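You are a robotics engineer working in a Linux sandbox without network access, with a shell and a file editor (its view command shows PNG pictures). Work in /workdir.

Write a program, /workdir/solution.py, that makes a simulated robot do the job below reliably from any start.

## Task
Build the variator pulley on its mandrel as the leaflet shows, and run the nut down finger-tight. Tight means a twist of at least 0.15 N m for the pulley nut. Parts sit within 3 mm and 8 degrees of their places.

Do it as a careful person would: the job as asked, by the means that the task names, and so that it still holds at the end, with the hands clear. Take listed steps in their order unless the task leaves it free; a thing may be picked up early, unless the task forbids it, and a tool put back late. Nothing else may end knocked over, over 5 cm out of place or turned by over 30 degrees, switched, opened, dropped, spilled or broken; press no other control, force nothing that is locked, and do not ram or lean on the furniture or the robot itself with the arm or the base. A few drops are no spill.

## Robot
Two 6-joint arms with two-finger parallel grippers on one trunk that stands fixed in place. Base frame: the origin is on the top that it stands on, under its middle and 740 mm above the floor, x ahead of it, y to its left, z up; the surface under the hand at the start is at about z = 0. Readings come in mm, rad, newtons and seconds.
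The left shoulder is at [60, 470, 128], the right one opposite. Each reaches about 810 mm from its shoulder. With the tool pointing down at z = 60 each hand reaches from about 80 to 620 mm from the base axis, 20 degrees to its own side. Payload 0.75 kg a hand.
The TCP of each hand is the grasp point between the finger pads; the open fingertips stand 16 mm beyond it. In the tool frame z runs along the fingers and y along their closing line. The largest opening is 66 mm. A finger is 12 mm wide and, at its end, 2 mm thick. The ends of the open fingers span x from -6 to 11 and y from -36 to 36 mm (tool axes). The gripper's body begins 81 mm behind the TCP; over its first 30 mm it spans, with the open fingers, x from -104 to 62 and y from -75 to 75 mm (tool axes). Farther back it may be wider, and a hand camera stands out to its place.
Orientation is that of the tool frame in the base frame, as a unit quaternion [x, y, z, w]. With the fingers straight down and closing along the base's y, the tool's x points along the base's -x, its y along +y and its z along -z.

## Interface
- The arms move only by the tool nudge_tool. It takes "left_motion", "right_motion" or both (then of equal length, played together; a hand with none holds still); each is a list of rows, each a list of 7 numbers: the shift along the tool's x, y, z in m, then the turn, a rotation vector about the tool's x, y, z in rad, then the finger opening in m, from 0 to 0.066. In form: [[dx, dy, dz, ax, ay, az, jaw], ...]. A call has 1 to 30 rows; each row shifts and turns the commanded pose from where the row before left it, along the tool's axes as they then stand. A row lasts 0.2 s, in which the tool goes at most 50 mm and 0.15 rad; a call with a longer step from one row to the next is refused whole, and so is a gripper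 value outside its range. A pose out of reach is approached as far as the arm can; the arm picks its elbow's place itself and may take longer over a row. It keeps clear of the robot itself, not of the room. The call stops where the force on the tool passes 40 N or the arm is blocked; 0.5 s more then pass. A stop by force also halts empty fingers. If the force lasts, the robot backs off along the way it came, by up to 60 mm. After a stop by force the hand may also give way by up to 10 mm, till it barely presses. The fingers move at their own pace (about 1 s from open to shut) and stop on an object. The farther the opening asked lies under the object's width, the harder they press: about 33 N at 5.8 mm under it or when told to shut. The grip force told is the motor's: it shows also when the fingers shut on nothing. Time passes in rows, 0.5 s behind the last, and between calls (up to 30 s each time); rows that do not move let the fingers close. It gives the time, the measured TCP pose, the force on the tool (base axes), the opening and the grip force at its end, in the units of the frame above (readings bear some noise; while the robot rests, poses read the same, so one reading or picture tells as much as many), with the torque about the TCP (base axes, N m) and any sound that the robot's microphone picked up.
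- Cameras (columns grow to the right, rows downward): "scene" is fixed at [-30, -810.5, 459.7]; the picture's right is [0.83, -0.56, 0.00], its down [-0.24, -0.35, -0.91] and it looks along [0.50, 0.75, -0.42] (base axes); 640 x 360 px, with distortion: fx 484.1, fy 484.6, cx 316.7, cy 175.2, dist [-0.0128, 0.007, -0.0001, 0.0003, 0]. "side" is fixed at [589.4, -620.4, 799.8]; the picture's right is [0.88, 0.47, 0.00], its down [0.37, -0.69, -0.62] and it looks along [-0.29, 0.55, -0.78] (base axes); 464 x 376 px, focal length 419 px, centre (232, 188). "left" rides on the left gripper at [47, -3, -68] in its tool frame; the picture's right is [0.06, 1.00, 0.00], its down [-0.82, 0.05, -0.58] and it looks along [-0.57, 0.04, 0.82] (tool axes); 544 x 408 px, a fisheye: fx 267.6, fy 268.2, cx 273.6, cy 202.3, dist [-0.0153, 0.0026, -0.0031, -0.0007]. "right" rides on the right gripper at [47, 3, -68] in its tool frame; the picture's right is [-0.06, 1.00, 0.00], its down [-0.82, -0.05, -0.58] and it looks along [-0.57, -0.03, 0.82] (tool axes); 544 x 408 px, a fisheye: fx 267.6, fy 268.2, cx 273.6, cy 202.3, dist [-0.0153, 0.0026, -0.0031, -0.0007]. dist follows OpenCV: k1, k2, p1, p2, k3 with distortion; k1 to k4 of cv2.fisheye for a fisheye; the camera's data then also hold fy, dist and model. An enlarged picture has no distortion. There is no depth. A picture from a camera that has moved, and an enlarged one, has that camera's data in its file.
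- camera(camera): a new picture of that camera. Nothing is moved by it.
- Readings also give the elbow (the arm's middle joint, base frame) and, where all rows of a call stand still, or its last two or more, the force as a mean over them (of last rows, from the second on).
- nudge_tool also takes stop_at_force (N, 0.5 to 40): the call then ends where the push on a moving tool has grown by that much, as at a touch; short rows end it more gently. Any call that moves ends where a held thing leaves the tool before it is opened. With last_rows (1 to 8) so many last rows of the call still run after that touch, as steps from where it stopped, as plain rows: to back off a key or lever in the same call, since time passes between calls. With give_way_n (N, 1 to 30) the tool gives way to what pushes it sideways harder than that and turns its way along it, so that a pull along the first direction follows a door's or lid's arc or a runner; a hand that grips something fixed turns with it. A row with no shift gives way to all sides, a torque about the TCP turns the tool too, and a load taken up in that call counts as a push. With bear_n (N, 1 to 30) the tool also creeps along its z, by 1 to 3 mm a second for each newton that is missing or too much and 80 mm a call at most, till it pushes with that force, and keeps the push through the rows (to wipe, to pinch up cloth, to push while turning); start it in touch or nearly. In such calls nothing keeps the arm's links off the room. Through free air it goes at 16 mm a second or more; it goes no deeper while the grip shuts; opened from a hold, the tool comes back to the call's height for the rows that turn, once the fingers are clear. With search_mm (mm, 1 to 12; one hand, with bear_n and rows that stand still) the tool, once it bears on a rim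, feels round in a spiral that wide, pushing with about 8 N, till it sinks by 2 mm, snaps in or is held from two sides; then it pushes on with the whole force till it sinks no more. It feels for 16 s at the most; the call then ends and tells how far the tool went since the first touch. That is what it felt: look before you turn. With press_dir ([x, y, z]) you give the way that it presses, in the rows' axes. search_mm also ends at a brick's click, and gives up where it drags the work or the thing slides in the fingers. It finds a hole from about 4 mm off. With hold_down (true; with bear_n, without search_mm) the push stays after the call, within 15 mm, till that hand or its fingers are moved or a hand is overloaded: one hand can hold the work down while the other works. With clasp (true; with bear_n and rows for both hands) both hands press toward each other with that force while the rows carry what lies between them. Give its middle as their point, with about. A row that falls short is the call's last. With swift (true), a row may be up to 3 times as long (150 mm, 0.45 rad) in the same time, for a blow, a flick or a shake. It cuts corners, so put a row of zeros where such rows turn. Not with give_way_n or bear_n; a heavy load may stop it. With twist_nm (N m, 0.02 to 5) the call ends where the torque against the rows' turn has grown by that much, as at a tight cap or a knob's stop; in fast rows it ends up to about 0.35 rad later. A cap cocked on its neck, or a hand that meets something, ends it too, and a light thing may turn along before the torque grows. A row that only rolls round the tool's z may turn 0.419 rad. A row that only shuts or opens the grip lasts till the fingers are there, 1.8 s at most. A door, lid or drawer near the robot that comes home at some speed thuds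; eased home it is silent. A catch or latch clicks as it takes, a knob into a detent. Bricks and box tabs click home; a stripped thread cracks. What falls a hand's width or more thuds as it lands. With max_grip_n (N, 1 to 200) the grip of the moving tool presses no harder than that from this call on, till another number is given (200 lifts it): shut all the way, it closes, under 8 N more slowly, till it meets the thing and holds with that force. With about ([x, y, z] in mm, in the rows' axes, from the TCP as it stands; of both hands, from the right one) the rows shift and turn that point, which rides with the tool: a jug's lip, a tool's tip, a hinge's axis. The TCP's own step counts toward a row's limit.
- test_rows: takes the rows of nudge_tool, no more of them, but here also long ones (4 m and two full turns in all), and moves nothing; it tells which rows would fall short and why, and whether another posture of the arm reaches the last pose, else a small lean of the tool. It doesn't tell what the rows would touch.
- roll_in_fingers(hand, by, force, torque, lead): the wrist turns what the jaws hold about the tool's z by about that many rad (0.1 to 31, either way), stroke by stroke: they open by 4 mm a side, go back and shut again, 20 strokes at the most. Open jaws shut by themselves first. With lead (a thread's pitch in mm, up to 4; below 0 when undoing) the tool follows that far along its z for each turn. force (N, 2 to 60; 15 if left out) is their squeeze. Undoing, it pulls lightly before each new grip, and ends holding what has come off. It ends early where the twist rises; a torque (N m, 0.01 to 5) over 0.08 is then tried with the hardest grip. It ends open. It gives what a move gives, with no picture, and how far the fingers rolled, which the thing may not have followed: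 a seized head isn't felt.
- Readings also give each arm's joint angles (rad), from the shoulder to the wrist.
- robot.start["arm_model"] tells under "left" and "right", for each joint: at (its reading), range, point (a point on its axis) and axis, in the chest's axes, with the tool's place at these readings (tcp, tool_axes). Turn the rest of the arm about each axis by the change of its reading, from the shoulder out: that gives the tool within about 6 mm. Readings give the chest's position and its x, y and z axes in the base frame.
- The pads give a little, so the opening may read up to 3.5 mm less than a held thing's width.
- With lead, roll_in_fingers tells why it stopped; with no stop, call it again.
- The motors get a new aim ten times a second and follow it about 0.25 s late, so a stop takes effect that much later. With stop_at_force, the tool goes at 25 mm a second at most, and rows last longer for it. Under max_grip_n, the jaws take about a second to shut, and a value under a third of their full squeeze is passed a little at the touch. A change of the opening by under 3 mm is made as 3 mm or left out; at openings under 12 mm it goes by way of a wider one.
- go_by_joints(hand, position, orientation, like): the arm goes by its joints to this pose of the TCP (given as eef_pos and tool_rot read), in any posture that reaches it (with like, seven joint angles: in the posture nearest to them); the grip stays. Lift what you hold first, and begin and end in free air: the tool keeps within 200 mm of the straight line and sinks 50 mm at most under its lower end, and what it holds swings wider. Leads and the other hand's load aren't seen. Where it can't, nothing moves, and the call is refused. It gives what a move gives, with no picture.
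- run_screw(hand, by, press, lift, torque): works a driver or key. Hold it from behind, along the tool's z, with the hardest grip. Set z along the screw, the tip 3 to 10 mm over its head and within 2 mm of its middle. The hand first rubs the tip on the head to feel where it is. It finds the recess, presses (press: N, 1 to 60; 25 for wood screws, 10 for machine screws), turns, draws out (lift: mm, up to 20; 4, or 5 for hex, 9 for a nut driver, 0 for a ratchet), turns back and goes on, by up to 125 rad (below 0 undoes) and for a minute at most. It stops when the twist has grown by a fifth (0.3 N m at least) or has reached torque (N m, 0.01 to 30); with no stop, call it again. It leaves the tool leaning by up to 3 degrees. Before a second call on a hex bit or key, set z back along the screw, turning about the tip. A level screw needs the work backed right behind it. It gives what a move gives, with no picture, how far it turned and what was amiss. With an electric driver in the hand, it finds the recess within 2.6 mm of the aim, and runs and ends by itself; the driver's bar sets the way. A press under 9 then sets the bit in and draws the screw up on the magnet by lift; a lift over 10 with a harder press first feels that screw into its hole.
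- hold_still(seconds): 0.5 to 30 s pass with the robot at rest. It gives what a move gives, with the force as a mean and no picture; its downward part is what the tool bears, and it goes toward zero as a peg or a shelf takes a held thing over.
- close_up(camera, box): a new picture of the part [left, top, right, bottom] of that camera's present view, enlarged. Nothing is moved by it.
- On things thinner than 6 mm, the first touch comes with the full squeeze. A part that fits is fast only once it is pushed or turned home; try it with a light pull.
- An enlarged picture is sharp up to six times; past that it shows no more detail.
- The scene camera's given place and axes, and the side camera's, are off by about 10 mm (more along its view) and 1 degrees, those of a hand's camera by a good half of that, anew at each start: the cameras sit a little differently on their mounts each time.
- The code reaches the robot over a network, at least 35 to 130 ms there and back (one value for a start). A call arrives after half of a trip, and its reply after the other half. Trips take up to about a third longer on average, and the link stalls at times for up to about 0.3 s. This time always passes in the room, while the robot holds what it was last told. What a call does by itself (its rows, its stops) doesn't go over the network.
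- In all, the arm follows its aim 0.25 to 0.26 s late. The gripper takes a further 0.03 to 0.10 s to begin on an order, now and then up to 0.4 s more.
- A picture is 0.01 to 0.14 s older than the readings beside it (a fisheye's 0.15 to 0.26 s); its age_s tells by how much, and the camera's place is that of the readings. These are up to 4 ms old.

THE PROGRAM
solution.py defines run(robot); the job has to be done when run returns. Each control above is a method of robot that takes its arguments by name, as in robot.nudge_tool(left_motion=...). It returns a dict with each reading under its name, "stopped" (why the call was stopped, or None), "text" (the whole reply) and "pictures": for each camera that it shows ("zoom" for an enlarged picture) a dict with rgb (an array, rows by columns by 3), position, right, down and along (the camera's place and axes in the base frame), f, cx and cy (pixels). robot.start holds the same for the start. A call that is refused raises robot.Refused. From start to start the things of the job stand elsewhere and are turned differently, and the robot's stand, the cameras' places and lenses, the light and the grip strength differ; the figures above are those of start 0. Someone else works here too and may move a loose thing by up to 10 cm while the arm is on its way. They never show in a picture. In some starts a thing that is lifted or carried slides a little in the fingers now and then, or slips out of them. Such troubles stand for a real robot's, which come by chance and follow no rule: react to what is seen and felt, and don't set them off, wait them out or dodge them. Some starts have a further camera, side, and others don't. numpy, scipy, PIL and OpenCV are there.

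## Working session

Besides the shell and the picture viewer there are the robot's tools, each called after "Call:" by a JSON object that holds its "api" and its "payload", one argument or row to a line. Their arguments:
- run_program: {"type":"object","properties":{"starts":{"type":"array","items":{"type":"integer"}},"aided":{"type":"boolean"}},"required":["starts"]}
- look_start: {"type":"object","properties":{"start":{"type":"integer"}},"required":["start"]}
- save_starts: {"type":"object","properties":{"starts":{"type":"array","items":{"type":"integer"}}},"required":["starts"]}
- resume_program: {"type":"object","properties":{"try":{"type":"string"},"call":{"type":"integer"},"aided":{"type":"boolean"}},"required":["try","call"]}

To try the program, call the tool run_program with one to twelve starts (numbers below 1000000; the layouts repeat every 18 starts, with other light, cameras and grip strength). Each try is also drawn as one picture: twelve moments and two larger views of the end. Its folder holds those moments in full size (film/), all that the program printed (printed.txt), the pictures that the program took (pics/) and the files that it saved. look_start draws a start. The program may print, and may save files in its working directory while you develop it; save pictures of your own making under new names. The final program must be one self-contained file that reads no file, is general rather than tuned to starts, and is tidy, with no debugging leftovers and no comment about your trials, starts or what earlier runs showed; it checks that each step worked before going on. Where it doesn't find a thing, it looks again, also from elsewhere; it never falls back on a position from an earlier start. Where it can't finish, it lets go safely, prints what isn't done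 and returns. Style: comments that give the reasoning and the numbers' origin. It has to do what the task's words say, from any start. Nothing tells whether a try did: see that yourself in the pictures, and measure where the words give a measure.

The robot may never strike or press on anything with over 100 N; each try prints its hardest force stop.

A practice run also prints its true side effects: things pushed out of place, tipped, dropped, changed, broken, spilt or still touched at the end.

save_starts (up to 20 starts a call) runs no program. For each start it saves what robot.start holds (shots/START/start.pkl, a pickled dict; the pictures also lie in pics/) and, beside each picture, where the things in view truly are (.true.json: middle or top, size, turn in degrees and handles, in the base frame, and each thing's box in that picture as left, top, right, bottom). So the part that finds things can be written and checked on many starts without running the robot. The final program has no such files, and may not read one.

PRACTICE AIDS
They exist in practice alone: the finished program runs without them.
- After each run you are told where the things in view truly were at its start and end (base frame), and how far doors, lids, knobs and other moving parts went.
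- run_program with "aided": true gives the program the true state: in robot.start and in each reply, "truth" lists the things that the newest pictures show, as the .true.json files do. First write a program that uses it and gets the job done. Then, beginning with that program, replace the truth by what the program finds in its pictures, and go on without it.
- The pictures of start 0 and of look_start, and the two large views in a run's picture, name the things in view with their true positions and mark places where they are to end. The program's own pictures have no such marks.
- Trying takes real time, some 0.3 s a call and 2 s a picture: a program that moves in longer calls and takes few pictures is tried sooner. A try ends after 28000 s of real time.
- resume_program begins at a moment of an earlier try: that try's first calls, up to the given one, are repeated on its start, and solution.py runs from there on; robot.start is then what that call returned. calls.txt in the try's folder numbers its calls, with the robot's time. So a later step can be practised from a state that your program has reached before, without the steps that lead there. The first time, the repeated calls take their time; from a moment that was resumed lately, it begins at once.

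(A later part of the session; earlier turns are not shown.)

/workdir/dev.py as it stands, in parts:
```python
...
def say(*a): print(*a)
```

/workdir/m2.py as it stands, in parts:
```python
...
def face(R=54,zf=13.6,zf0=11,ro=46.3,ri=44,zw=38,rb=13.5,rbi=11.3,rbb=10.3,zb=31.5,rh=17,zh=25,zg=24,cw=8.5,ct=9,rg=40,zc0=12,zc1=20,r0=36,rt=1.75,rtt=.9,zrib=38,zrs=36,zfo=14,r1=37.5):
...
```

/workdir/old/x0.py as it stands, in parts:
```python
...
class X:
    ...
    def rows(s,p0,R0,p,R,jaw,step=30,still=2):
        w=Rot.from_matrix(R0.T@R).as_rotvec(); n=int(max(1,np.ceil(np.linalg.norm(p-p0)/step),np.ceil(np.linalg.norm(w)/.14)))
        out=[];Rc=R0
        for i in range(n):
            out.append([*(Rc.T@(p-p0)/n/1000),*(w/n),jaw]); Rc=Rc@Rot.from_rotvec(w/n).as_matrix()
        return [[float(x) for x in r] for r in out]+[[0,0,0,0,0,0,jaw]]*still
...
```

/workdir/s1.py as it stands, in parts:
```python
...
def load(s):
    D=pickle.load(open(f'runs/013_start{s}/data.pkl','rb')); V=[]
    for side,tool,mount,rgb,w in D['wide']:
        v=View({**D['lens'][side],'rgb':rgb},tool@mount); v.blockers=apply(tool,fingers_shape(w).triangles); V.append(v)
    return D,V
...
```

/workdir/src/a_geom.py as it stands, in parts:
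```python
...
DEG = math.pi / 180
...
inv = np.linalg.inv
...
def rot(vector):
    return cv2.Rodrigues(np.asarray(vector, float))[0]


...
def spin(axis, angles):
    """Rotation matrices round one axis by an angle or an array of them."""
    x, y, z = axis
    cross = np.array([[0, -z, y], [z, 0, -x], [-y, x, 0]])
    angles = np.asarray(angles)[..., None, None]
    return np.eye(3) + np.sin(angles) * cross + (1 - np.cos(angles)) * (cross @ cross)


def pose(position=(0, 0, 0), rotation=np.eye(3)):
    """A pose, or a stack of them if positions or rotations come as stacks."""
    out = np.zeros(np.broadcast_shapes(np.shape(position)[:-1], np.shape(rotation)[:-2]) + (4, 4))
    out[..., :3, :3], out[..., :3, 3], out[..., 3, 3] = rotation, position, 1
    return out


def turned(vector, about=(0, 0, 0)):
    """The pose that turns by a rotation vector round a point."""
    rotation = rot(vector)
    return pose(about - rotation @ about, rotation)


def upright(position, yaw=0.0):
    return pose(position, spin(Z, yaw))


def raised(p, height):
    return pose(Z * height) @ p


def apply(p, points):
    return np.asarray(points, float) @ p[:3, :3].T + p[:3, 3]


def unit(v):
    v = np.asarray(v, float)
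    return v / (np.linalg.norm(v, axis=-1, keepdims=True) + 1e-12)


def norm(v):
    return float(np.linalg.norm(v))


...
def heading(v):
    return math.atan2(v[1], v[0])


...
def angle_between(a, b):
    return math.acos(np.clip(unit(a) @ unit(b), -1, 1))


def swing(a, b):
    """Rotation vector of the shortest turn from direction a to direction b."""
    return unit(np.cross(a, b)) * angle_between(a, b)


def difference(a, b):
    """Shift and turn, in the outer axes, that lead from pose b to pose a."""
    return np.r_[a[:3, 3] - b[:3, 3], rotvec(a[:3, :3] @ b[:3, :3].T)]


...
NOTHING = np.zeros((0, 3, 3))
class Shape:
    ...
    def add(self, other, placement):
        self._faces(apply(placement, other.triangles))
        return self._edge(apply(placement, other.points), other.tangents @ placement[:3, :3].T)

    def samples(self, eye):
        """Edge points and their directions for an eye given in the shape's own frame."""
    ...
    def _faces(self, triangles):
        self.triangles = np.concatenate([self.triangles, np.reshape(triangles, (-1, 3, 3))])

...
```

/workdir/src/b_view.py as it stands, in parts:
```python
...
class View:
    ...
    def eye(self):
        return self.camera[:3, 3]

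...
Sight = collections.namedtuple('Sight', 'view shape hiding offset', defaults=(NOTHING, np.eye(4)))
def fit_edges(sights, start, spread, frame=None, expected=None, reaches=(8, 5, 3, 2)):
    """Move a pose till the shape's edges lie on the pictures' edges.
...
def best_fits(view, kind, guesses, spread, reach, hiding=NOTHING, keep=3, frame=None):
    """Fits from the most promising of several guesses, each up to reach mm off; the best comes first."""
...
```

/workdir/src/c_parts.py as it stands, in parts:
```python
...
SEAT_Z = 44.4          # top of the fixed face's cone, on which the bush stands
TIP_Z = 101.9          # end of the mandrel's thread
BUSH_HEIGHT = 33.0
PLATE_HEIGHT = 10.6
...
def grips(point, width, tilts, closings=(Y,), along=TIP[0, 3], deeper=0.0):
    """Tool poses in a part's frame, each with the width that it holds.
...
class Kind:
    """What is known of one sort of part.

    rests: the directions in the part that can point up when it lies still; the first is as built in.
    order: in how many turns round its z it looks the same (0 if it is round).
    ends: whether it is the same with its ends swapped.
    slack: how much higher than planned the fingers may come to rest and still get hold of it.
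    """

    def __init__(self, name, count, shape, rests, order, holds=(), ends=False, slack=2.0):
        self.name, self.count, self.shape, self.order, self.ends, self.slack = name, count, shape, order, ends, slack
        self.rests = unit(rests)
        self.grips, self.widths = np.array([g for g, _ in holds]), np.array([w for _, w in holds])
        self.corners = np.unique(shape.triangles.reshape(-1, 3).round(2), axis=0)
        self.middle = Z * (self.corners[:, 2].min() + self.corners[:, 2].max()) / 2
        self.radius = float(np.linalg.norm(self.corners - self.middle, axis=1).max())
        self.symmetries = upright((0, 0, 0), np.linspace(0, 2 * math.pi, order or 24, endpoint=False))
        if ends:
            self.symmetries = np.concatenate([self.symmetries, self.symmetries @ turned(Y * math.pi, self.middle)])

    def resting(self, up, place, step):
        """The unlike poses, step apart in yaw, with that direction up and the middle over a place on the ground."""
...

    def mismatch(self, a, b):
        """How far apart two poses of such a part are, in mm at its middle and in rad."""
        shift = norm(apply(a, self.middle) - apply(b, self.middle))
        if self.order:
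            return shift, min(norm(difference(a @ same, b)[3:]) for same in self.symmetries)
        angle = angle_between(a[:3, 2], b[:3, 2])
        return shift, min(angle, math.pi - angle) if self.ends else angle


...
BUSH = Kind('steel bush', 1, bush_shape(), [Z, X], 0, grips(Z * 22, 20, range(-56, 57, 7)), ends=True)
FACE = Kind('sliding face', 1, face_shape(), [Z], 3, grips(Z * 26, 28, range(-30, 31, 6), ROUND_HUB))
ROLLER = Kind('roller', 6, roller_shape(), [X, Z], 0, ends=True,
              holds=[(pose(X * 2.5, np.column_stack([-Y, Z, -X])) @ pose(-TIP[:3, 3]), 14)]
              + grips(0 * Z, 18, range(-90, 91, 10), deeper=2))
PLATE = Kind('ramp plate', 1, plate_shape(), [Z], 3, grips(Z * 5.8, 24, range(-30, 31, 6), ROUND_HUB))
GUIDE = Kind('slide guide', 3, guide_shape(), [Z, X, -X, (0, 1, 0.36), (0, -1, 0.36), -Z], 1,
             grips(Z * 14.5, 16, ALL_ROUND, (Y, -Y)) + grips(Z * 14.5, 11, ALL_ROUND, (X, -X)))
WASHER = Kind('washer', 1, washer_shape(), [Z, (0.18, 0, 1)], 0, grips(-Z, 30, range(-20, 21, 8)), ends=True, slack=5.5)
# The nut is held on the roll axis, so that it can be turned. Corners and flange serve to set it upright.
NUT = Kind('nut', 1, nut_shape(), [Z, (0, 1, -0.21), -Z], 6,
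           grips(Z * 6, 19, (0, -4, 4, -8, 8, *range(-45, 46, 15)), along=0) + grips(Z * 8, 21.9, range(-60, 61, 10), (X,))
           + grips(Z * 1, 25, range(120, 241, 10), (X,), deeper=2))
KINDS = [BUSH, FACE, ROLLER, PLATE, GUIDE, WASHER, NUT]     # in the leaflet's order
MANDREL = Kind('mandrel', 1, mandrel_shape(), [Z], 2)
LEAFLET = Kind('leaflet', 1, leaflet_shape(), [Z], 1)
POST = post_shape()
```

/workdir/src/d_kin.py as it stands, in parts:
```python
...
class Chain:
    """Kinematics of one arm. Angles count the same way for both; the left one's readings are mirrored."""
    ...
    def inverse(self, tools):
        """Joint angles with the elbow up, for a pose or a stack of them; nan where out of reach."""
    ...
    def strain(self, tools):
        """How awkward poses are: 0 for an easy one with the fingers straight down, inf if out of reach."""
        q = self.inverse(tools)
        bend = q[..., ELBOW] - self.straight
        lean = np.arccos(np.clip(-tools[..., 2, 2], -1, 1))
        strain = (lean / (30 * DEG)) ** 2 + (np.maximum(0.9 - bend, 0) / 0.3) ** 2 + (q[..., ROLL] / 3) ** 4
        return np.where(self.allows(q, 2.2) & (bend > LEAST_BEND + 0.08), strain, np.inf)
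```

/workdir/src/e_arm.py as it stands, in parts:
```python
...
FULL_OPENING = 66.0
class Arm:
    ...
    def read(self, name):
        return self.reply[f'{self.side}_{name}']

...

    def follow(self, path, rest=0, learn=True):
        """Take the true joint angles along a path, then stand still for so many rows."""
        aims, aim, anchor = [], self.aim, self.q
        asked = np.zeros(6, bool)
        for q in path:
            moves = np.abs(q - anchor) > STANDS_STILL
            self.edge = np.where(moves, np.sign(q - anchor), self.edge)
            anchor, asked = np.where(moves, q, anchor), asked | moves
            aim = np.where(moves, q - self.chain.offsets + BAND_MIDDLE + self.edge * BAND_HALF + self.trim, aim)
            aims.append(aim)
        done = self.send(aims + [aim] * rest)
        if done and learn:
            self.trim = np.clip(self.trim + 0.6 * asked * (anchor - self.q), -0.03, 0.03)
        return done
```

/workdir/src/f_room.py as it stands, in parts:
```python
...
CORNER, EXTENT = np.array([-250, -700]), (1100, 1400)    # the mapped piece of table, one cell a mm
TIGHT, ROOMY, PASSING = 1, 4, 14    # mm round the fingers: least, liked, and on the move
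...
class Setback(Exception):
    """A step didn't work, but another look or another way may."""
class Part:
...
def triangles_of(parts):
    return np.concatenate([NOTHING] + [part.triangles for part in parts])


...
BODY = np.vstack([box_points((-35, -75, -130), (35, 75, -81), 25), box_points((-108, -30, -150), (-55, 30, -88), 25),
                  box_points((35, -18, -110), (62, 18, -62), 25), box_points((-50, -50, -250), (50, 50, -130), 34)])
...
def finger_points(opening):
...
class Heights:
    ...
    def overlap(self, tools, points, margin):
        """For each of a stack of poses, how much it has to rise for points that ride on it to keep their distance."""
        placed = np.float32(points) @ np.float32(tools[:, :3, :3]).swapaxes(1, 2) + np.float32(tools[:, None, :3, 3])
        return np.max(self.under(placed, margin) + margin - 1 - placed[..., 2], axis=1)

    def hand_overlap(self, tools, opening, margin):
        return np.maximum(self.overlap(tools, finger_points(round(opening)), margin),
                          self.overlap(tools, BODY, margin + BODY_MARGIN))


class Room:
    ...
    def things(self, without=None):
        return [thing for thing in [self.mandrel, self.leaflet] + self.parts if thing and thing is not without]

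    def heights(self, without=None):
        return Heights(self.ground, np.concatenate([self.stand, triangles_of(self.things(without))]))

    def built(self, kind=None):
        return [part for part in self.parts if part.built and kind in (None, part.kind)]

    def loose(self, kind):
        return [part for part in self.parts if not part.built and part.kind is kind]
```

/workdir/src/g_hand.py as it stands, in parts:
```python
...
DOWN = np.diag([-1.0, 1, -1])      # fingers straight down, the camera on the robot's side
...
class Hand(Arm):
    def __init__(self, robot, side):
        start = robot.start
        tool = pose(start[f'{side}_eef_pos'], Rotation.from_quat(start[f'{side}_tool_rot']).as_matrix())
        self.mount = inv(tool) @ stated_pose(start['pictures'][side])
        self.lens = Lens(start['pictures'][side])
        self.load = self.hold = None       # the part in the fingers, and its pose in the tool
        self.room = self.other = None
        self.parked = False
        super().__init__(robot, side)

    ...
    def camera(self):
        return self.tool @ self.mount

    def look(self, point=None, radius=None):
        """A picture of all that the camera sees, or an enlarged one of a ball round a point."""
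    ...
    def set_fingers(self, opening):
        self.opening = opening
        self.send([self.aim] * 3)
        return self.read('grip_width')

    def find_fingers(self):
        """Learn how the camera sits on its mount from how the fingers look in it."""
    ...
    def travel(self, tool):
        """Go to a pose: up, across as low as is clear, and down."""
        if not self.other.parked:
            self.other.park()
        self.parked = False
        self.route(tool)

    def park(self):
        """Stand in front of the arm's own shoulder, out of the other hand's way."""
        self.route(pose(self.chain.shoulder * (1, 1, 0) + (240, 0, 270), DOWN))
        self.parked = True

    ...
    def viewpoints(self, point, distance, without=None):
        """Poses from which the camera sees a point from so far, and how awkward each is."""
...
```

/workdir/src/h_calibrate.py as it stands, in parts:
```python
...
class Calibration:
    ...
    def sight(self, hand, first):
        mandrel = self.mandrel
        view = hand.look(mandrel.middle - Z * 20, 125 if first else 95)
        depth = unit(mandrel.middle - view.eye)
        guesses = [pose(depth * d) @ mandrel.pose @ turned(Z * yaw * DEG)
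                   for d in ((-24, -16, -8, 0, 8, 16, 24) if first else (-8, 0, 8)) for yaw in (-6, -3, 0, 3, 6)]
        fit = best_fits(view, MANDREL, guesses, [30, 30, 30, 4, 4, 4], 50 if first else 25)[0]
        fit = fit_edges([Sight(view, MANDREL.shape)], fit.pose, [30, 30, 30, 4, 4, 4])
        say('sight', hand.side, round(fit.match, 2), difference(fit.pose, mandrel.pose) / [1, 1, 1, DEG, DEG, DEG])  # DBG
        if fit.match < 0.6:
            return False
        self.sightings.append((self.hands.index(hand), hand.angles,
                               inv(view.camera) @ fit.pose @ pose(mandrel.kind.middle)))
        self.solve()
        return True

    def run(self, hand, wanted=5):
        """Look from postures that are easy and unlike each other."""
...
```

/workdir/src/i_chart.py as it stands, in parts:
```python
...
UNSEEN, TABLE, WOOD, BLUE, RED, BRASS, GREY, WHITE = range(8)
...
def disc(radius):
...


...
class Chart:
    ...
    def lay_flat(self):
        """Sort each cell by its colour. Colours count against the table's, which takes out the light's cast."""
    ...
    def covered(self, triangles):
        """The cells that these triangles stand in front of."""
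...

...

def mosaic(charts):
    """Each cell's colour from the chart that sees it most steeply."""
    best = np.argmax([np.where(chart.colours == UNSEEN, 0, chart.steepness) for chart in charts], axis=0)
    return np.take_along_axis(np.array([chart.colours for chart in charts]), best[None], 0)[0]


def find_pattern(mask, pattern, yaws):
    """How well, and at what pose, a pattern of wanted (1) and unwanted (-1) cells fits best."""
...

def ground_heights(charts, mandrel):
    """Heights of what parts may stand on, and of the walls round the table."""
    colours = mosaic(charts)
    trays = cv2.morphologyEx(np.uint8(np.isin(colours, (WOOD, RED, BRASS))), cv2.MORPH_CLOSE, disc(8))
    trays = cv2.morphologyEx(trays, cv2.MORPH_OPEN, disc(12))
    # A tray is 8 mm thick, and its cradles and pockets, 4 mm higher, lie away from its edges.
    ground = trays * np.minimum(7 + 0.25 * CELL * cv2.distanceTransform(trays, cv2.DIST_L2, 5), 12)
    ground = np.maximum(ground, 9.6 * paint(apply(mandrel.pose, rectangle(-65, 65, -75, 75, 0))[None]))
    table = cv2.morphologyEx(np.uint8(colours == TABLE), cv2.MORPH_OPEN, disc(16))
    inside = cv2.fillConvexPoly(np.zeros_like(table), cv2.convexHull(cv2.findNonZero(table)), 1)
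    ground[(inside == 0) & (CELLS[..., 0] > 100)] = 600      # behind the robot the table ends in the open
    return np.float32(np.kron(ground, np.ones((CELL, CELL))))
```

View /workdir/v/a.png

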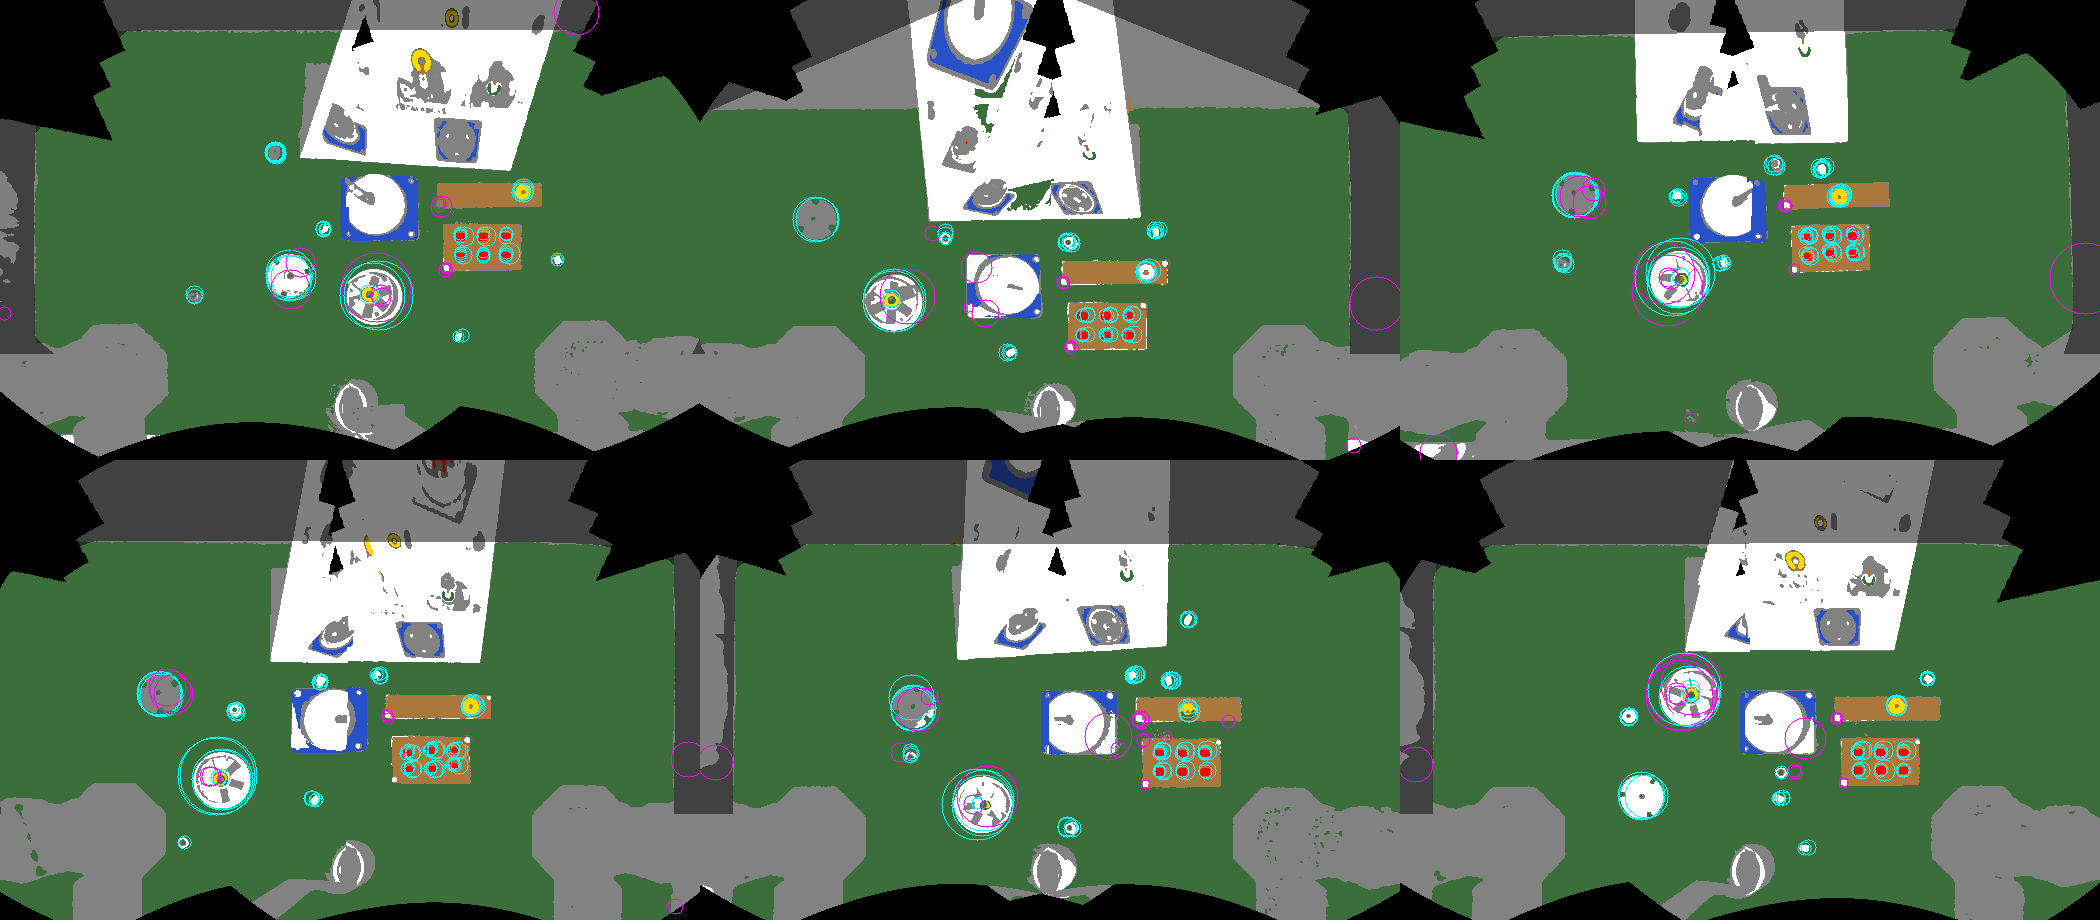

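```bash
cd /workdir && python3 - <<'E'
def sub(f,a,b):
    s=open(f).read(); assert s.count(a)==1,(f,a,s.count(a)); open(f,'w').write(s.replace(a,b))
sub('src/i_chart.py','''def mosaic(charts):
    """Each cell's colour from the chart that sees it most steeply."""
    best = np.argmax([np.where(chart.colours == UNSEEN, 0, chart.steepness) for chart in charts], axis=0)
    return np.take_along_axis(np.array([chart.colours for chart in charts]), best[None], 0)[0]
''','''def mosaic(charts, hiding=NOTHING):
    """Each cell's colour from the chart that sees it most steeply, past what hides it."""
    colours = np.array([np.where(cv2.dilate(chart.covered(hiding), disc(6)), UNSEEN, chart.colours) for chart in charts])
    best = np.argmax(np.where(colours == UNSEEN, 0, [chart.steepness for chart in charts]), axis=0)
    return np.take_along_axis(colours, best[None], 0)[0]
''')
sub('src/i_chart.py','''def ground_heights(charts, mandrel):
    """Heights of what parts may stand on, and of the walls round the table."""
    colours = mosaic(charts)
''','''def ground_heights(colours, mandrel):
    """Heights of what parts may stand on, and of the walls round the table."""
''')
sub('src/h_calibrate.py','125 if first else 95','140 if first else 95')
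sub('src/h_calibrate.py','[30, 30, 30, 4, 4, 4], 50 if first else 25)','[40, 40, 40, 4, 4, 4], 65 if first else 25)')
sub('src/a_geom.py','''        self._faces(apply(placement, other.triangles))
''','''        self._faces(apply(placement, other.triangles))
        if placement[2, 2] > 0.999 and norm(placement[:2, 3]) < 0.5:
            self.cylinders += [(radius, heights + placement[2, 3]) for radius, heights in other.cylinders]
''')
sub('src/c_parts.py','''    def mismatch(self, a, b):
        """How far apart two poses of such a part are, in mm at its middle and in rad."""
        shift = norm(apply(a, self.middle) - apply(b, self.middle))
        if self.order:
            return shift, min(norm(difference(a @ same, b)[3:]) for same in self.symmetries)
        angle = angle_between(a[:3, 2], b[:3, 2])
        return shift, min(angle, math.pi - angle) if self.ends else angle
''','''    def equivalent(self, placement, like):
        """Of the poses that look the same as this one, the one that is turned most like another."""
        same = max(placement @ self.symmetries, key=lambda p: np.sum(p[:3, :3] * like[:3, :3]))
        return same if self.order else pose(same[:3, 3], rot(swing(like[:3, 2], same[:3, 2])) @ like[:3, :3])

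    def mismatch(self, a, b):
        """How far apart two poses of such a part are: mm at its middle, and degrees."""
        return norm(apply(a, self.middle) - apply(b, self.middle)), norm(difference(self.equivalent(a, b), b)[3:]) / DEG
''')
sub('src/e_arm.py','''    def follow(self, path, rest=0, learn=True):
        """Take the true joint angles along a path, then stand still for so many rows."""
        aims, aim, anchor = [], self.aim, self.q
''','''    def follow(self, path, rest=0, learn=True, start=None):
        """Take the true joint angles along a path, then stand still for so many rows."""
        aims, aim, anchor = [], self.aim, self.q if start is None else start
''')
E
cat > src/j_lookout.py <<'E'


# --------------------------------------------------------------------------
# Finding the things, and finding them again.
# --------------------------------------------------------------------------

# Where the hands chart the table from (x, and how far they lean back): high enough to clear the leaflet.
STATIONS = ((340, -18), (320, 0), (190, 0), (110, 22))
LARGE, SMALL = (FACE, PLATE), (BUSH, GUIDE, WASHER, NUT)


class Lookout:
    def __init__(self, hands, room):
        self.hands, self.room = hands, room

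    def chart_table(self, y=220):
        charts = []
        for hand in self.hands:
            for x, lean in STATIONS:
                with contextlib.suppress(Setback):
                    hand.travel(pose((x, np.sign(hand.chain.shoulder[1]) * y, 290), spin(Y, lean * DEG) @ DOWN))
                    charts.append(Chart(hand))
        return charts

    def survey(self):
        """Calibrate the hands, and learn where the mandrel, the leaflet, the trays and the parts are."""
        for hand in self.hands:
            hand.park()
            hand.find_fingers()
        for y in (220, 150, 290):
            charts = self.chart_table(y)
            if self.find_fixtures(charts):
                return self.sweep(charts)
        raise Setback('the mandrel was not found')

    def find_fixtures(self, charts):
        room, rough = self.room, []
        for hand in self.hands:     # until they are calibrated, the two hands' charts don't agree
            own = [chart for chart in charts if chart.hand is hand] or charts
            leaflet = self.find_leaflet(own)
            colours = mosaic(own, triangles_of([leaflet] if leaflet else []))
            rough.append((*find_pattern(colours == BLUE, base_pattern, np.arange(-90, 90, 5) * DEG), leaflet, colours, hand))
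        score, place, room.leaflet, colours, first = max(rough, key=lambda r: r[0])
        say('rough', [(round(float(r[0]), 2), r[1][:2, 3]) for r in rough])  # DBG
        if score < 0.15:
            return False
        room.mandrel = Part(MANDREL, place)
        room.ground = ground_heights(colours, room.mandrel)
        calibration = Calibration(self.hands, room.mandrel)
        if not (calibration.run(first) and calibration.run(first.other)):
            return False
        for chart in charts:
            chart.lay_flat()
        room.leaflet = self.find_leaflet(charts)
        room.ground = ground_heights(mosaic(charts, triangles_of(room.things())), room.mandrel)
        return True

    @staticmethod
    def find_leaflet(charts):
        score, place = find_pattern(mosaic(charts) == WHITE, foot_pattern, np.arange(-42, 43, 3) * DEG)
        if score < 0.4:
            return None
        fit = fit_edges([Sight(chart.view, LEAFLET.shape) for chart in charts], place, [15, 15, 1, 0.3, 0.3, 3],
                        reaches=(16, 10, 6, 4))
        return Part(LEAFLET, upright(fit.pose[:3, 3] * (1, 1, 0), heading(fit.pose[:, 0])))

    def missing(self):
        return [kind for kind in KINDS if sum(part.kind is kind for part in self.room.parts) < kind.count]

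    def sweep(self, charts):
        """Look closely at what the charts show and the known things don't explain, till no part is missing."""
        room, dismissed = self.room, []
        while self.missing():
            known = np.concatenate([room.stand, triangles_of(room.things())])
            blobs = [blob for chart in charts for blob in chart.blobs(known)
                     if self.kinds_of(blob) and room.ground_at(blob.place) < 100
                     and all(norm(blob.place - other.place) > 0.4 * min(blob.size, other.size) + 4 for other in dismissed)]
            if not blobs:
                return
            # Large parts first, since their hubs look like small ones.
            blob = min(blobs, key=lambda blob: blob.doubt - 2 * (blob.size > 80) - 0.3 * (blob.colour != GREY))
            if not self.examine(blob.place, blob.size, self.kinds_of(blob)):
                dismissed.append(blob)

    def kinds_of(self, blob):
        kinds = {RED: (ROLLER,), BRASS: (WASHER,)}.get(blob.colour, LARGE * (blob.size > 56) + SMALL * (blob.size < 80))
        return [kind for kind in kinds if kind in self.missing()]

    def visit(self, point, distance, slant, unlike=(), without=None):
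        """Take the hand that does it best to where it sees a point at about that slant, from a new side."""
        options = []
        for hand in self.hands:
            tools, cost, sights = hand.viewpoints(point, distance, without)
            cost = cost + ((np.arccos(-sights[:, 2]) / DEG - slant) / 10) ** 2 + 2 * hand.parked
            cost += sum(4 * np.exp(6 * (sights @ earlier - 1)) for earlier in unlike)
            cost += 0.2 * np.nan_to_num(np.abs(hand.chain.inverse(tools) - hand.q)).max(axis=1)
            options += [(cost[i], hand, tools[i]) for i in np.argsort(cost)[:2] if cost[i] < np.inf]
        for _, hand, tool in sorted(options, key=lambda option: option[0]):
            with contextlib.suppress(Setback):
                hand.travel(tool)
                return hand
        raise Setback('the place cannot be seen')

    def examine(self, place, size, kinds):
        """Find out which part lies at a place, and how. A close call is looked at again from another side."""
        room, sides, best = self.room, [], None
        place = place * (1, 1, 0) + Z * room.ground_at(place)
        for _ in range(3):
            try:
                hand = self.visit(place + Z * 10, 170 if size < 60 else 210, 30, sides)
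            except Setback:
                break
            view = hand.look(place + Z * 10, max(size / 2, *(kind.radius for kind in kinds)) + 20)
            sides.append(unit(place - view.eye))
            found = self.identify(view, place, kinds)
            say('examine', place, size, [(kind.name, round(fit.match, 2), round(fit.support)) for fit, kind in found[:3]])  # DBG
            if not found or found[0][0].match < 0.5:
                break
            fit, kind = found[0]
            rivals = [f.support for f, k in found if k is not kind or kind.mismatch(f.pose, fit.pose)[1] > 25]
            lead = fit.support - max(rivals, default=0)
            if fit.match > 0.6 and fit.support > 65 and (not best or lead > best[0]):
                best = lead, Part(kind, fit.pose)
                if lead > 15:
                    break
        if best:
            room.parts.append(best[1])
        return bool(best)

    def identify(self, view, place, kinds):
        """Fits of these kinds in all ways that they can lie near a place, the best first."""
        near = [thing for thing in self.room.things() if norm(thing.middle - place) < thing.kind.radius + 90]
        hiding, found = triangles_of(near), []
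        for kind in kinds:
            for up in kind.rests:
                guesses = kind.resting(up, place, 10 * DEG)
                tilt = 8 if kind is WASHER else 2       # the washer may lie on a pocket's rim
                reach = 20 + 0.3 * kind.radius
                found += [(fit, kind) for fit in best_fits(view, kind, guesses, [reach, reach, 4, tilt, tilt, 10], reach,
                                                           hiding, keep=3 if len(guesses) > 20 else 2)
                          if all(norm(apply(fit.pose, kind.middle) - thing.middle) > 8 for thing in near)]
        return sorted(found, key=lambda f: -f[0].support)

    def search(self, kind, near=None):
        """Look for a missing part: first round the place where it was last, then all over the table."""
        if near is not None:
            sides = []
            for _ in range(2):
                if kind in self.missing():
                    with contextlib.suppress(Setback):
                        hand = self.visit(near * (1, 1, 0), 300, 5, sides)
                        sides.append(unit(near - hand.camera[:3, 3]))
                        hand.set_fingers(FULL_OPENING)
                        self.sweep([Chart(hand)])
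        for y in (220, 140, 320):
            if kind in self.missing() and not self.room.loose(kind):
                for hand in self.hands:
                    hand.set_fingers(FULL_OPENING)
                self.sweep(self.chart_table(y))
E
cat > src/k_stack.py <<'E'


# --------------------------------------------------------------------------
# The pulley on its mandrel.
# --------------------------------------------------------------------------

# A place in the stack's frame, and how far above it a part that comes down first meets something.
Seat = collections.namedtuple('Seat', 'kind pose entry')
PLATE_Z = SEAT_Z + BUSH_HEIGHT
WASHER_Z = PLATE_Z + PLATE_HEIGHT
SEATS = ([Seat(BUSH, pose(Z * SEAT_Z), TIP_Z - SEAT_Z), Seat(FACE, pose(Z * SEAT_Z), TIP_Z - SEAT_Z)]
         # A roller lies across its channel at a radius of 26.6; set down a little farther out, it rolls in.
         + [Seat(ROLLER, turned(Z * a * DEG) @ pose((27.6, 0, SEAT_Z + 24.2), spin(X, 90 * DEG)), 9) for a in range(30, 360, 60)]
         + [Seat(PLATE, pose(Z * PLATE_Z), TIP_Z - PLATE_Z)]
         + [Seat(GUIDE, turned(Z * a * DEG) @ pose((37.2, 0, SEAT_Z + 25.5)), 12.5) for a in range(0, 360, 120)]
         + [Seat(WASHER, pose(Z * WASHER_Z), TIP_Z - WASHER_Z), Seat(NUT, pose(Z * (TIP_Z - 1)), 1)])


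class Stack:
    """Its frame stands at the mandrel's foot, with x toward a rib of the sliding face."""

    def __init__(self, room):
        self.room, self.members = room, {}      # each built part's pose in the frame
        self.frame = room.mandrel.pose @ turned(Z * -90 * DEG)      # as the leaflet draws it

    def model(self, members):
        shape = Shape().add(POST, np.eye(4))
        for part, placement in members.items():
            shape.add(part.kind.shape, placement)
        return Kind('stack', 1, shape, [Z], 3)

    def add(self, part, placement):
        self.members[part], part.built, part.pose = placement, True, self.frame @ placement

    def remove(self, part):
        del self.members[part]
        part.built = False

    def locate(self, view, height, hiding=NOTHING):
        """Set the frame by a picture, so that it is right at that height for the hand that took it."""
        turns = (0, -5, 5, -10, 10, -20, 20) if self.room.built(FACE) else (0,)
        point = apply(self.frame, Z * height)
        fit = best_fits(view, self.model(self.members), [self.frame @ turned(Z * a * DEG) for a in turns],
                        [10, 10, 5, 0.4, 0.4, 6], 12, hiding, keep=2, frame=pose(point))[0]
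        say('  stack', round(fit.match, 2), round(fit.support), apply(fit.pose, Z * height) - point, difference(fit.pose, self.frame)[3:] / DEG)  # DBG
        if fit.match < 0.55:
            raise Setback('the mandrel does not look as it should')
        self.frame = upright(apply(fit.pose, Z * height) - Z * height, heading(fit.pose[:, 0]))
        self.room.mandrel.pose[:3, 3] = self.frame[:3, 3]
        for part, placement in self.members.items():
            part.pose = self.frame @ placement
E
cat > src/l_plan.py <<'E'


# --------------------------------------------------------------------------
# Choosing hand and grip. Where no grip does for both picking up and building
# in, the part is set down on the way, to change hands or to be turned.
# --------------------------------------------------------------------------

SPARE = 8           # mm by which the fingers open wider than the part
STOP_COST = 4.0     # setting a part down is worth as much as leaning the hand by 60 degrees once
SEAT_WEIGHT = 3     # building in is finer work than picking up


class Plan:
    def __init__(self, hands, room, part, seat, entry):
        self.hands, self.room, self.part, self.kind, self.seat, self.entry = hands, room, part, part.kind, seat, entry
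        self.heights = room.heights(part)

    def efforts(self, hand, places, grips, widths, rise=0):
        """Cost of holding the part at each place, in each of its like poses, with each grip."""
        tools = places[:, None, None] @ self.kind.symmetries[:, None] @ grips
        cost = np.full(tools.shape[:3], np.inf)
        sane = (tools[..., 2, 2] < -0.45) & (abs(tools[..., 2, 1]) < 0.25)    # from above, closing about level
        cost[sane] = np.maximum(hand.chain.strain(tools[sane]), hand.chain.strain(raised(tools[sane], rise + 6)))
        for width in set(widths):
            free = np.isfinite(cost) & (widths == width)
            if free.any():
                tight, roomy = (self.heights.hand_overlap(tools[free], width + SPARE, m) for m in (TIGHT, ROOMY))
                cost[free] += np.where(tight <= self.kind.slack, 0.1 * np.clip(roomy, 0, 10), np.inf)
        for failed in hand.failures:
            cost += 3.0 * ((np.linalg.norm(tools[..., :3, 3] - failed[:3, 3], axis=-1) < 20)
                           & (np.sum(tools[..., :3, :3] * failed[:3, :3], axis=(-1, -2)) > 2.93))
        return cost

    def for_all_grips(self, places, rise=0):
        return np.array([self.efforts(hand, places, self.kind.grips, self.kind.widths, rise) for hand in self.hands])

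    @functools.cached_property
    def direct(self):
        """Cost of building the part in, by hand and grip."""
        cost = SEAT_WEIGHT * self.for_all_grips(self.seat[None], self.entry).min(axis=(1, 2))
        cost[:, self.kind.final:] = np.inf
        return cost

    def free_spots(self):
        """Places on the bare table, closest together where both hands reach."""
        clear = cv2.distanceTransform(np.uint8(self.heights.maps[0] < 1), cv2.DIST_L2, 5)
        grid = np.array(list(itertools.product(range(130, 480, 10), range(-340, 341, 10), [0])))
        room = clear[tuple((grid[:, :2] - CORNER).T)] - self.kind.radius
        reach = np.max([np.linalg.norm(grid - hand.chain.shoulder, axis=1) for hand in self.hands], axis=0)
        spots = []
        for i in np.argsort(reach - 2 * np.minimum(room, 40)):
            if room[i] > 8 and all(norm(grid[i] - spot) > 45 + 0.4 * abs(spot[1]) for spot in spots):
                spots.append(grid[i])
        return spots

    @functools.cached_property
    def stops(self):
        """Poses on the table, what it costs from each of them on, and what it costs on from each hand and grip."""
        kind = self.kind
        places = np.concatenate([np.zeros((0, 4, 4))] + [kind.resting(up, spot, 30 * DEG) for spot in self.free_spots()
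                                                         for up in kind.rests[:kind.steady]])
        there, onward = self.for_all_grips(places).min(axis=2), self.direct
        for _ in range(4):
            values = STOP_COST + (there + onward[:, None]).min(axis=(0, 2))
            onward = np.minimum(onward, (there + values[:, None]).min(axis=1, initial=np.inf))
        return places, values, onward

    def first_grip(self, indirect):
        """The cost of the whole way, the hand, the part's pose to go by, and the number of the grip."""
        cost = self.for_all_grips(self.part.pose[None])[:, 0] + (self.stops[2] if indirect else self.direct)[:, None]
        cost += np.array([0.3 * hand.parked for hand in self.hands])[:, None, None]
        hand, same, grip = np.unravel_index(cost.argmin(), cost.shape)
        return cost.min(), self.hands[hand], self.part.pose @ self.kind.symmetries[same], grip

    def destination(self, hand):
        """Where to take the part as it is really held, and whether that is its seat."""
        held = inv(hand.hold)[None], self.kind.widths[[hand.grip]]
        cost = SEAT_WEIGHT * self.efforts(hand, self.seat[None], *held, self.entry)[0, :, 0]
        if hand.grip >= self.kind.final:
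            cost += np.inf
        if cost.min() > STOP_COST:
            places, values, _ = self.stops
            by_stop = self.efforts(hand, places, *held)[..., 0] + values[:, None]
            if by_stop.min(initial=np.inf) < cost.min():
                stop, same = np.unravel_index(by_stop.argmin(), by_stop.shape)
                return places[stop] @ self.kind.symmetries[same], False
        if cost.min() == np.inf:
            raise Setback(f'the {self.kind.name} cannot be taken anywhere as it is held')
        return self.seat @ self.kind.symmetries[cost.argmin()], True
E
python3 - <<'E'
def sub(f,a,b):
    s=open(f).read(); assert s.count(a)==1,(f,a,s.count(a)); open(f,'w').write(s.replace(a,b))
sub('/workdir/src/f_room.py','''    def built(self, kind=None):''','''    def ground_at(self, point):
        return float(self.ground[tuple(np.clip(np.int32(point[:2] - CORNER), 0, np.subtract(EXTENT, 1)))])

    def built(self, kind=None):''')
sub('/workdir/src/c_parts.py','''    def __init__(self, name, count, shape, rests, order, holds=(), ends=False, slack=2.0):
''','''    def __init__(self, name, count, shape, rests, order, holds=(), ends=False, slack=2.0, steady=None, final=None):
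''')
sub('/workdir/src/c_parts.py','''        self.rests = unit(rests)
''','''        self.rests, self.steady, self.final = unit(rests), steady or len(rests), final or len(holds)
''')
sub('/workdir/src/c_parts.py','''    slack: how much''','''    steady: how many of the rests, from the first on, it can be set down in.
    final: how many of the holds, from the first on, it can be built in with.
    slack: how much''')
sub('/workdir/src/c_parts.py','ends=True, slack=5.5)','ends=True, slack=5.5, steady=1)')
sub('/workdir/src/c_parts.py','(X,), deeper=2))','(X,), deeper=2), final=5)')
sub('/workdir/src/c_parts.py','range(-90, 91, 10), deeper=2))','range(-90, 91, 10), deeper=2), final=1)')
sub('/workdir/src/g_hand.py','''        self.load = self.hold = None       # the part in the fingers, and its pose in the tool
''','''        self.load = self.hold = self.grip = None       # the part in the fingers, its pose in the tool, the grip's number
        self.failures = []      # tool poses at which something went wrong
''')
E
cat > p1.py <<'E'
from dev import *
import time,sys
NAME={'steel bush':BUSH,'sliding pulley face':FACE,'ramp plate':PLATE,'roller weight':ROLLER,'slide guide':GUIDE,'thick washer':WASHER,'pulley nut':NUT}
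class H: pass
def truth(s):
    T={}
    for f in glob.glob(f'shots/{s}/pics/*.true.json'):
        d=json.load(open(f))
        if isinstance(d,dict): d=d.get('things',d)
        for t in d: T[(t['name'],tuple(t['centre']))]=t
    return list(T.values())
def world(s):
    st=pickle.load(open(f'shots/{s}/start.pkl','rb')); hands=[]
    for side in('left','right'):
        h=H(); h.side=side; h.chain=Chain(st,side); h.failures=[]; h.parked=False; hands.append(h)
    room=Room([h.chain for h in hands]); T=truth(s)
    R=np.array([t['centre'] for t in T if t['name']=='roller weight']); c=np.array([np.median(R[:,0]),R[:,1].mean(),0])
    room.mandrel=Part(MANDREL,upright(c+(88,200,0)))
    def rect(x0,x1,y0,y1,z): room.ground[int(x0-CORNER[0]):int(x1-CORNER[0]),int(y0-CORNER[1]):int(y1-CORNER[1])]=z
    rect(c[0]-45,c[0]+45,c[1]-78,c[1]+78,8); rect(c[0]-30,c[0]+30,c[1]-63,c[1]+63,12); rect(c[0]+85,c[0]+130,c[1]-115,c[1]+90,11); rect(c[0]+23,c[0]+153,c[1]+125,c[1]+275,9.6); rect(620,840,-690,690,600)
    for t in T:
        p=np.array(t['centre'],float); g=p*(1,1,0)+Z*t['foot_top_z'][0]
        if t['name']=='leaflet': room.leaflet=Part(LEAFLET,upright(p*(1,1,0),(t['yaw']+90)*DEG)@pose(-X*96)); continue
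        k=NAME[t['name']]
        if k is ROLLER: P=pose(p,spin(Z,AX)@spin(Y,-90*DEG))
        elif t['tilt'] in(90,180): 
            P=k.resting(-Z if t['tilt']==180 else X,g,7)[0]; P=turned(Z*t['yaw']*DEG,p)@P
        else: P=upright(g,t['yaw']*DEG)
        room.parts.append(Part(k,P))
    return hands,room
AX=0
if __name__=='__main__':
  for s in map(int,sys.argv[1:]):
    hands,room=world(s); stack=Stack(room); out=[]; t0=time.time(); tm=0
    for seat in SEATS:
        o=seat.kind.name.split()[-1]+':'
        for n in range(5):
            t1=time.time()
            plans=[Plan(hands,room,p,stack.frame@seat.pose,seat.entry) for p in room.loose(seat.kind)]
            G=[p.first_grip(False) for p in plans]
            if min(g[0] for g in G)>STOP_COST: plans=plans[:1] if n==0 else [p for p in plans if p.part is last]; G=[p.first_grip(True) for p in plans]
            i=np.argmin([g[0] for g in G]); plan=plans[i]; cost,h,P,g=G[i]; last=plan.part
            if cost==np.inf: o+=' INF'; room.parts.remove(last); break
            k=seat.kind; h.hold=inv(k.grips[g]); h.grip=g; lean=lambda P:'%.0f'%(angle_between((P@k.grips[g])[:3,2],-Z)/DEG)
            D,fin=plan.destination(h); o+=f' {h.side[0]}{cost:.0f}[{lean(P)}>{lean(D)}]'; tm=max(tm,time.time()-t1)
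            if fin: stack.add(last,seat.pose); break
            last.pose=D; o+='(%.0f,%.0f)'%tuple(D[:2,3])
        out.append(o)
    print(s,'%.0fs/%.0f'%(time.time()-t0,tm),'  '.join(out),flush=True)
E
OMP_NUM_THREADS=1 python3 p1.py 0 7
```

```text
0 15s/3 bush: l4[0>0](270,0) r0[0>0]  face: r1[12>12]  roller: r6[0>30]  roller: r5[0>15]  roller: r4[0>15]  roller: INF  roller: r7[0>30]  roller: INF  plate: l4[0>0](230,0) r0[0>0]  guide: r0[0>0]  guide: r1[10>10]  guide: r1[10>10]  washer: r0[4>4]  nut: r0[0>0]
7 12s/2 bush: l0[0>0]  face: l0[0>0]  roller: r11[10>10](230,-10) l6[0>30]  roller: r9[15>0](230,-10) l5[0>15]  roller: r8[15>0](230,-10) l3[0>0]  roller: INF  roller: l9[45>30]  roller: INF  plate: l0[0>0]  guide: r2[10>10]  guide: INF  guide: INF  washer: r2[20>20]  nut: l0[8>8]
```

```bash
cd /workdir && cat > t.py <<'E'
from p1 import *
hands,room=world(0); stack=Stack(room)
for seat in SEATS:
    p=room.loose(seat.kind)[0]; H_=room.heights(p); k=seat.kind
    if k in (ROLLER,GUIDE,WASHER,NUT):
        for g in ([0] if k is not GUIDE else [18,18+72]):
            T=stack.frame@seat.pose@k.symmetries@k.grips[g]; T=T[[T[:,2,2].argmin()]]
            print(k.name,g,T[0,2,2].round(2),[(sp,H_.overlap(T,finger_points(int(k.widths[g]+sp)),1).round(1)[0].item(),H_.overlap(T,finger_points(int(k.widths[g]+sp)),0).round(1)[0].item()) for sp in (0,3,4,6,8)],H_.overlap(T,BODY,11))
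    stack.add(p,seat.pose)
E
OMP_NUM_THREADS=1 python3 t.py
```

```text
roller 0 -1.0 [(0, -4.099999904632568, -5.099999904632568), (3, 1.0, -5.099999904632568), (4, 1.0, -5.099999904632568), (6, 1.0, -0.0), (8, 5.0, -0.0)] [-56.2]
roller 0 -1.0 [(0, -4.099999904632568, -6.099999904632568), (3, 1.0, -5.099999904632568), (4, 1.0, -5.099999904632568), (6, 1.0, -5.099999904632568), (8, 5.0, -0.0)] [-56.2]
roller 0 -1.0 [(0, -4.099999904632568, -5.099999904632568), (3, -4.099999904632568, -5.099999904632568), (4, -4.099999904632568, -5.099999904632568), (6, 1.0, -5.099999904632568), (8, 1.0, -0.0)] [-56.2]
roller 0 -1.0 [(0, -4.099999904632568, -5.099999904632568), (3, 1.0, -5.099999904632568), (4, 1.0, -5.099999904632568), (6, 1.0, -0.0), (8, 5.0, -0.0)] [-56.2]
roller 0 -1.0 [(0, -4.099999904632568, -6.099999904632568), (3, 1.0, -5.099999904632568), (4, 1.0, -5.099999904632568), (6, 1.0, -0.0), (8, 5.0, -0.0)] [-56.2]
roller 0 -1.0 [(0, -4.099999904632568, -5.099999904632568), (3, 1.0, -5.099999904632568), (4, 1.0, -5.099999904632568), (6, 1.0, -0.0), (8, 5.0, -0.0)] [-56.2]
slide guide 18 -1.0 [(0, -1.600000023841858, -5.099999904632568), (3, -1.600000023841858, -5.099999904632568), (4, -1.600000023841858, -5.099999904632568), (6, -1.600000023841858, -5.099999904632568), (8, -1.600000023841858, -2.5999999046325684)] [-50.5]
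slide guide 90 -1.0 [(0, -1.600000023841858, -2.5999999046325684), (3, -1.600000023841858, -2.5999999046325684), (4, -1.600000023841858, -2.5999999046325684), (6, -1.600000023841858, -2.5999999046325684), (8, -1.600000023841858, -2.5999999046325684)] [-69.5]
slide guide 18 -1.0 [(0, -1.600000023841858, -5.099999904632568), (3, -1.600000023841858, -5.099999904632568), (4, -1.600000023841858, -5.099999904632568), (6, -1.600000023841858, -2.5999999046325684), (8, -1.600000023841858, -2.5999999046325684)] [-50.5]
slide guide 90 -1.0 [(0, -1.600000023841858, -2.5999999046325684), (3, -1.600000023841858, -2.5999999046325684), (4, -1.600000023841858, -2.5999999046325684), (6, -1.600000023841858, -2.5999999046325684), (8, -1.600000023841858, -2.5999999046325684)] [-69.5]
slide guide 18 -1.0 [(0, -1.600000023841858, -5.099999904632568), (3, -1.600000023841858, -5.099999904632568), (4, -1.600000023841858, -5.099999904632568), (6, -1.600000023841858, -2.5999999046325684), (8, -1.600000023841858, -2.5999999046325684)] [-50.5]
slide guide 90 -1.0 [(0, -1.600000023841858, -2.5999999046325684), (3, -1.600000023841858, -2.5999999046325684), (4, -1.600000023841858, -2.5999999046325684), (6, -1.600000023841858, -2.5999999046325684), (8, -1.600000023841858, -2.5999999046325684)] [-69.5]
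washer 0 -0.94 [(0, -4.300000190734863, -6.699999809265137), (3, -4.300000190734863, -5.300000190734863), (4, -4.300000190734863, -5.300000190734863), (6, -4.300000190734863, -5.300000190734863), (8, -4.300000190734863, -5.300000190734863)] [-57.05]
nut 0 -1.0 [(0, -15.5, -16.5), (3, -15.5, -16.5), (4, -15.5, -16.5), (6, -15.5, -16.5), (8, -15.5, -16.5)] [-85.]
```

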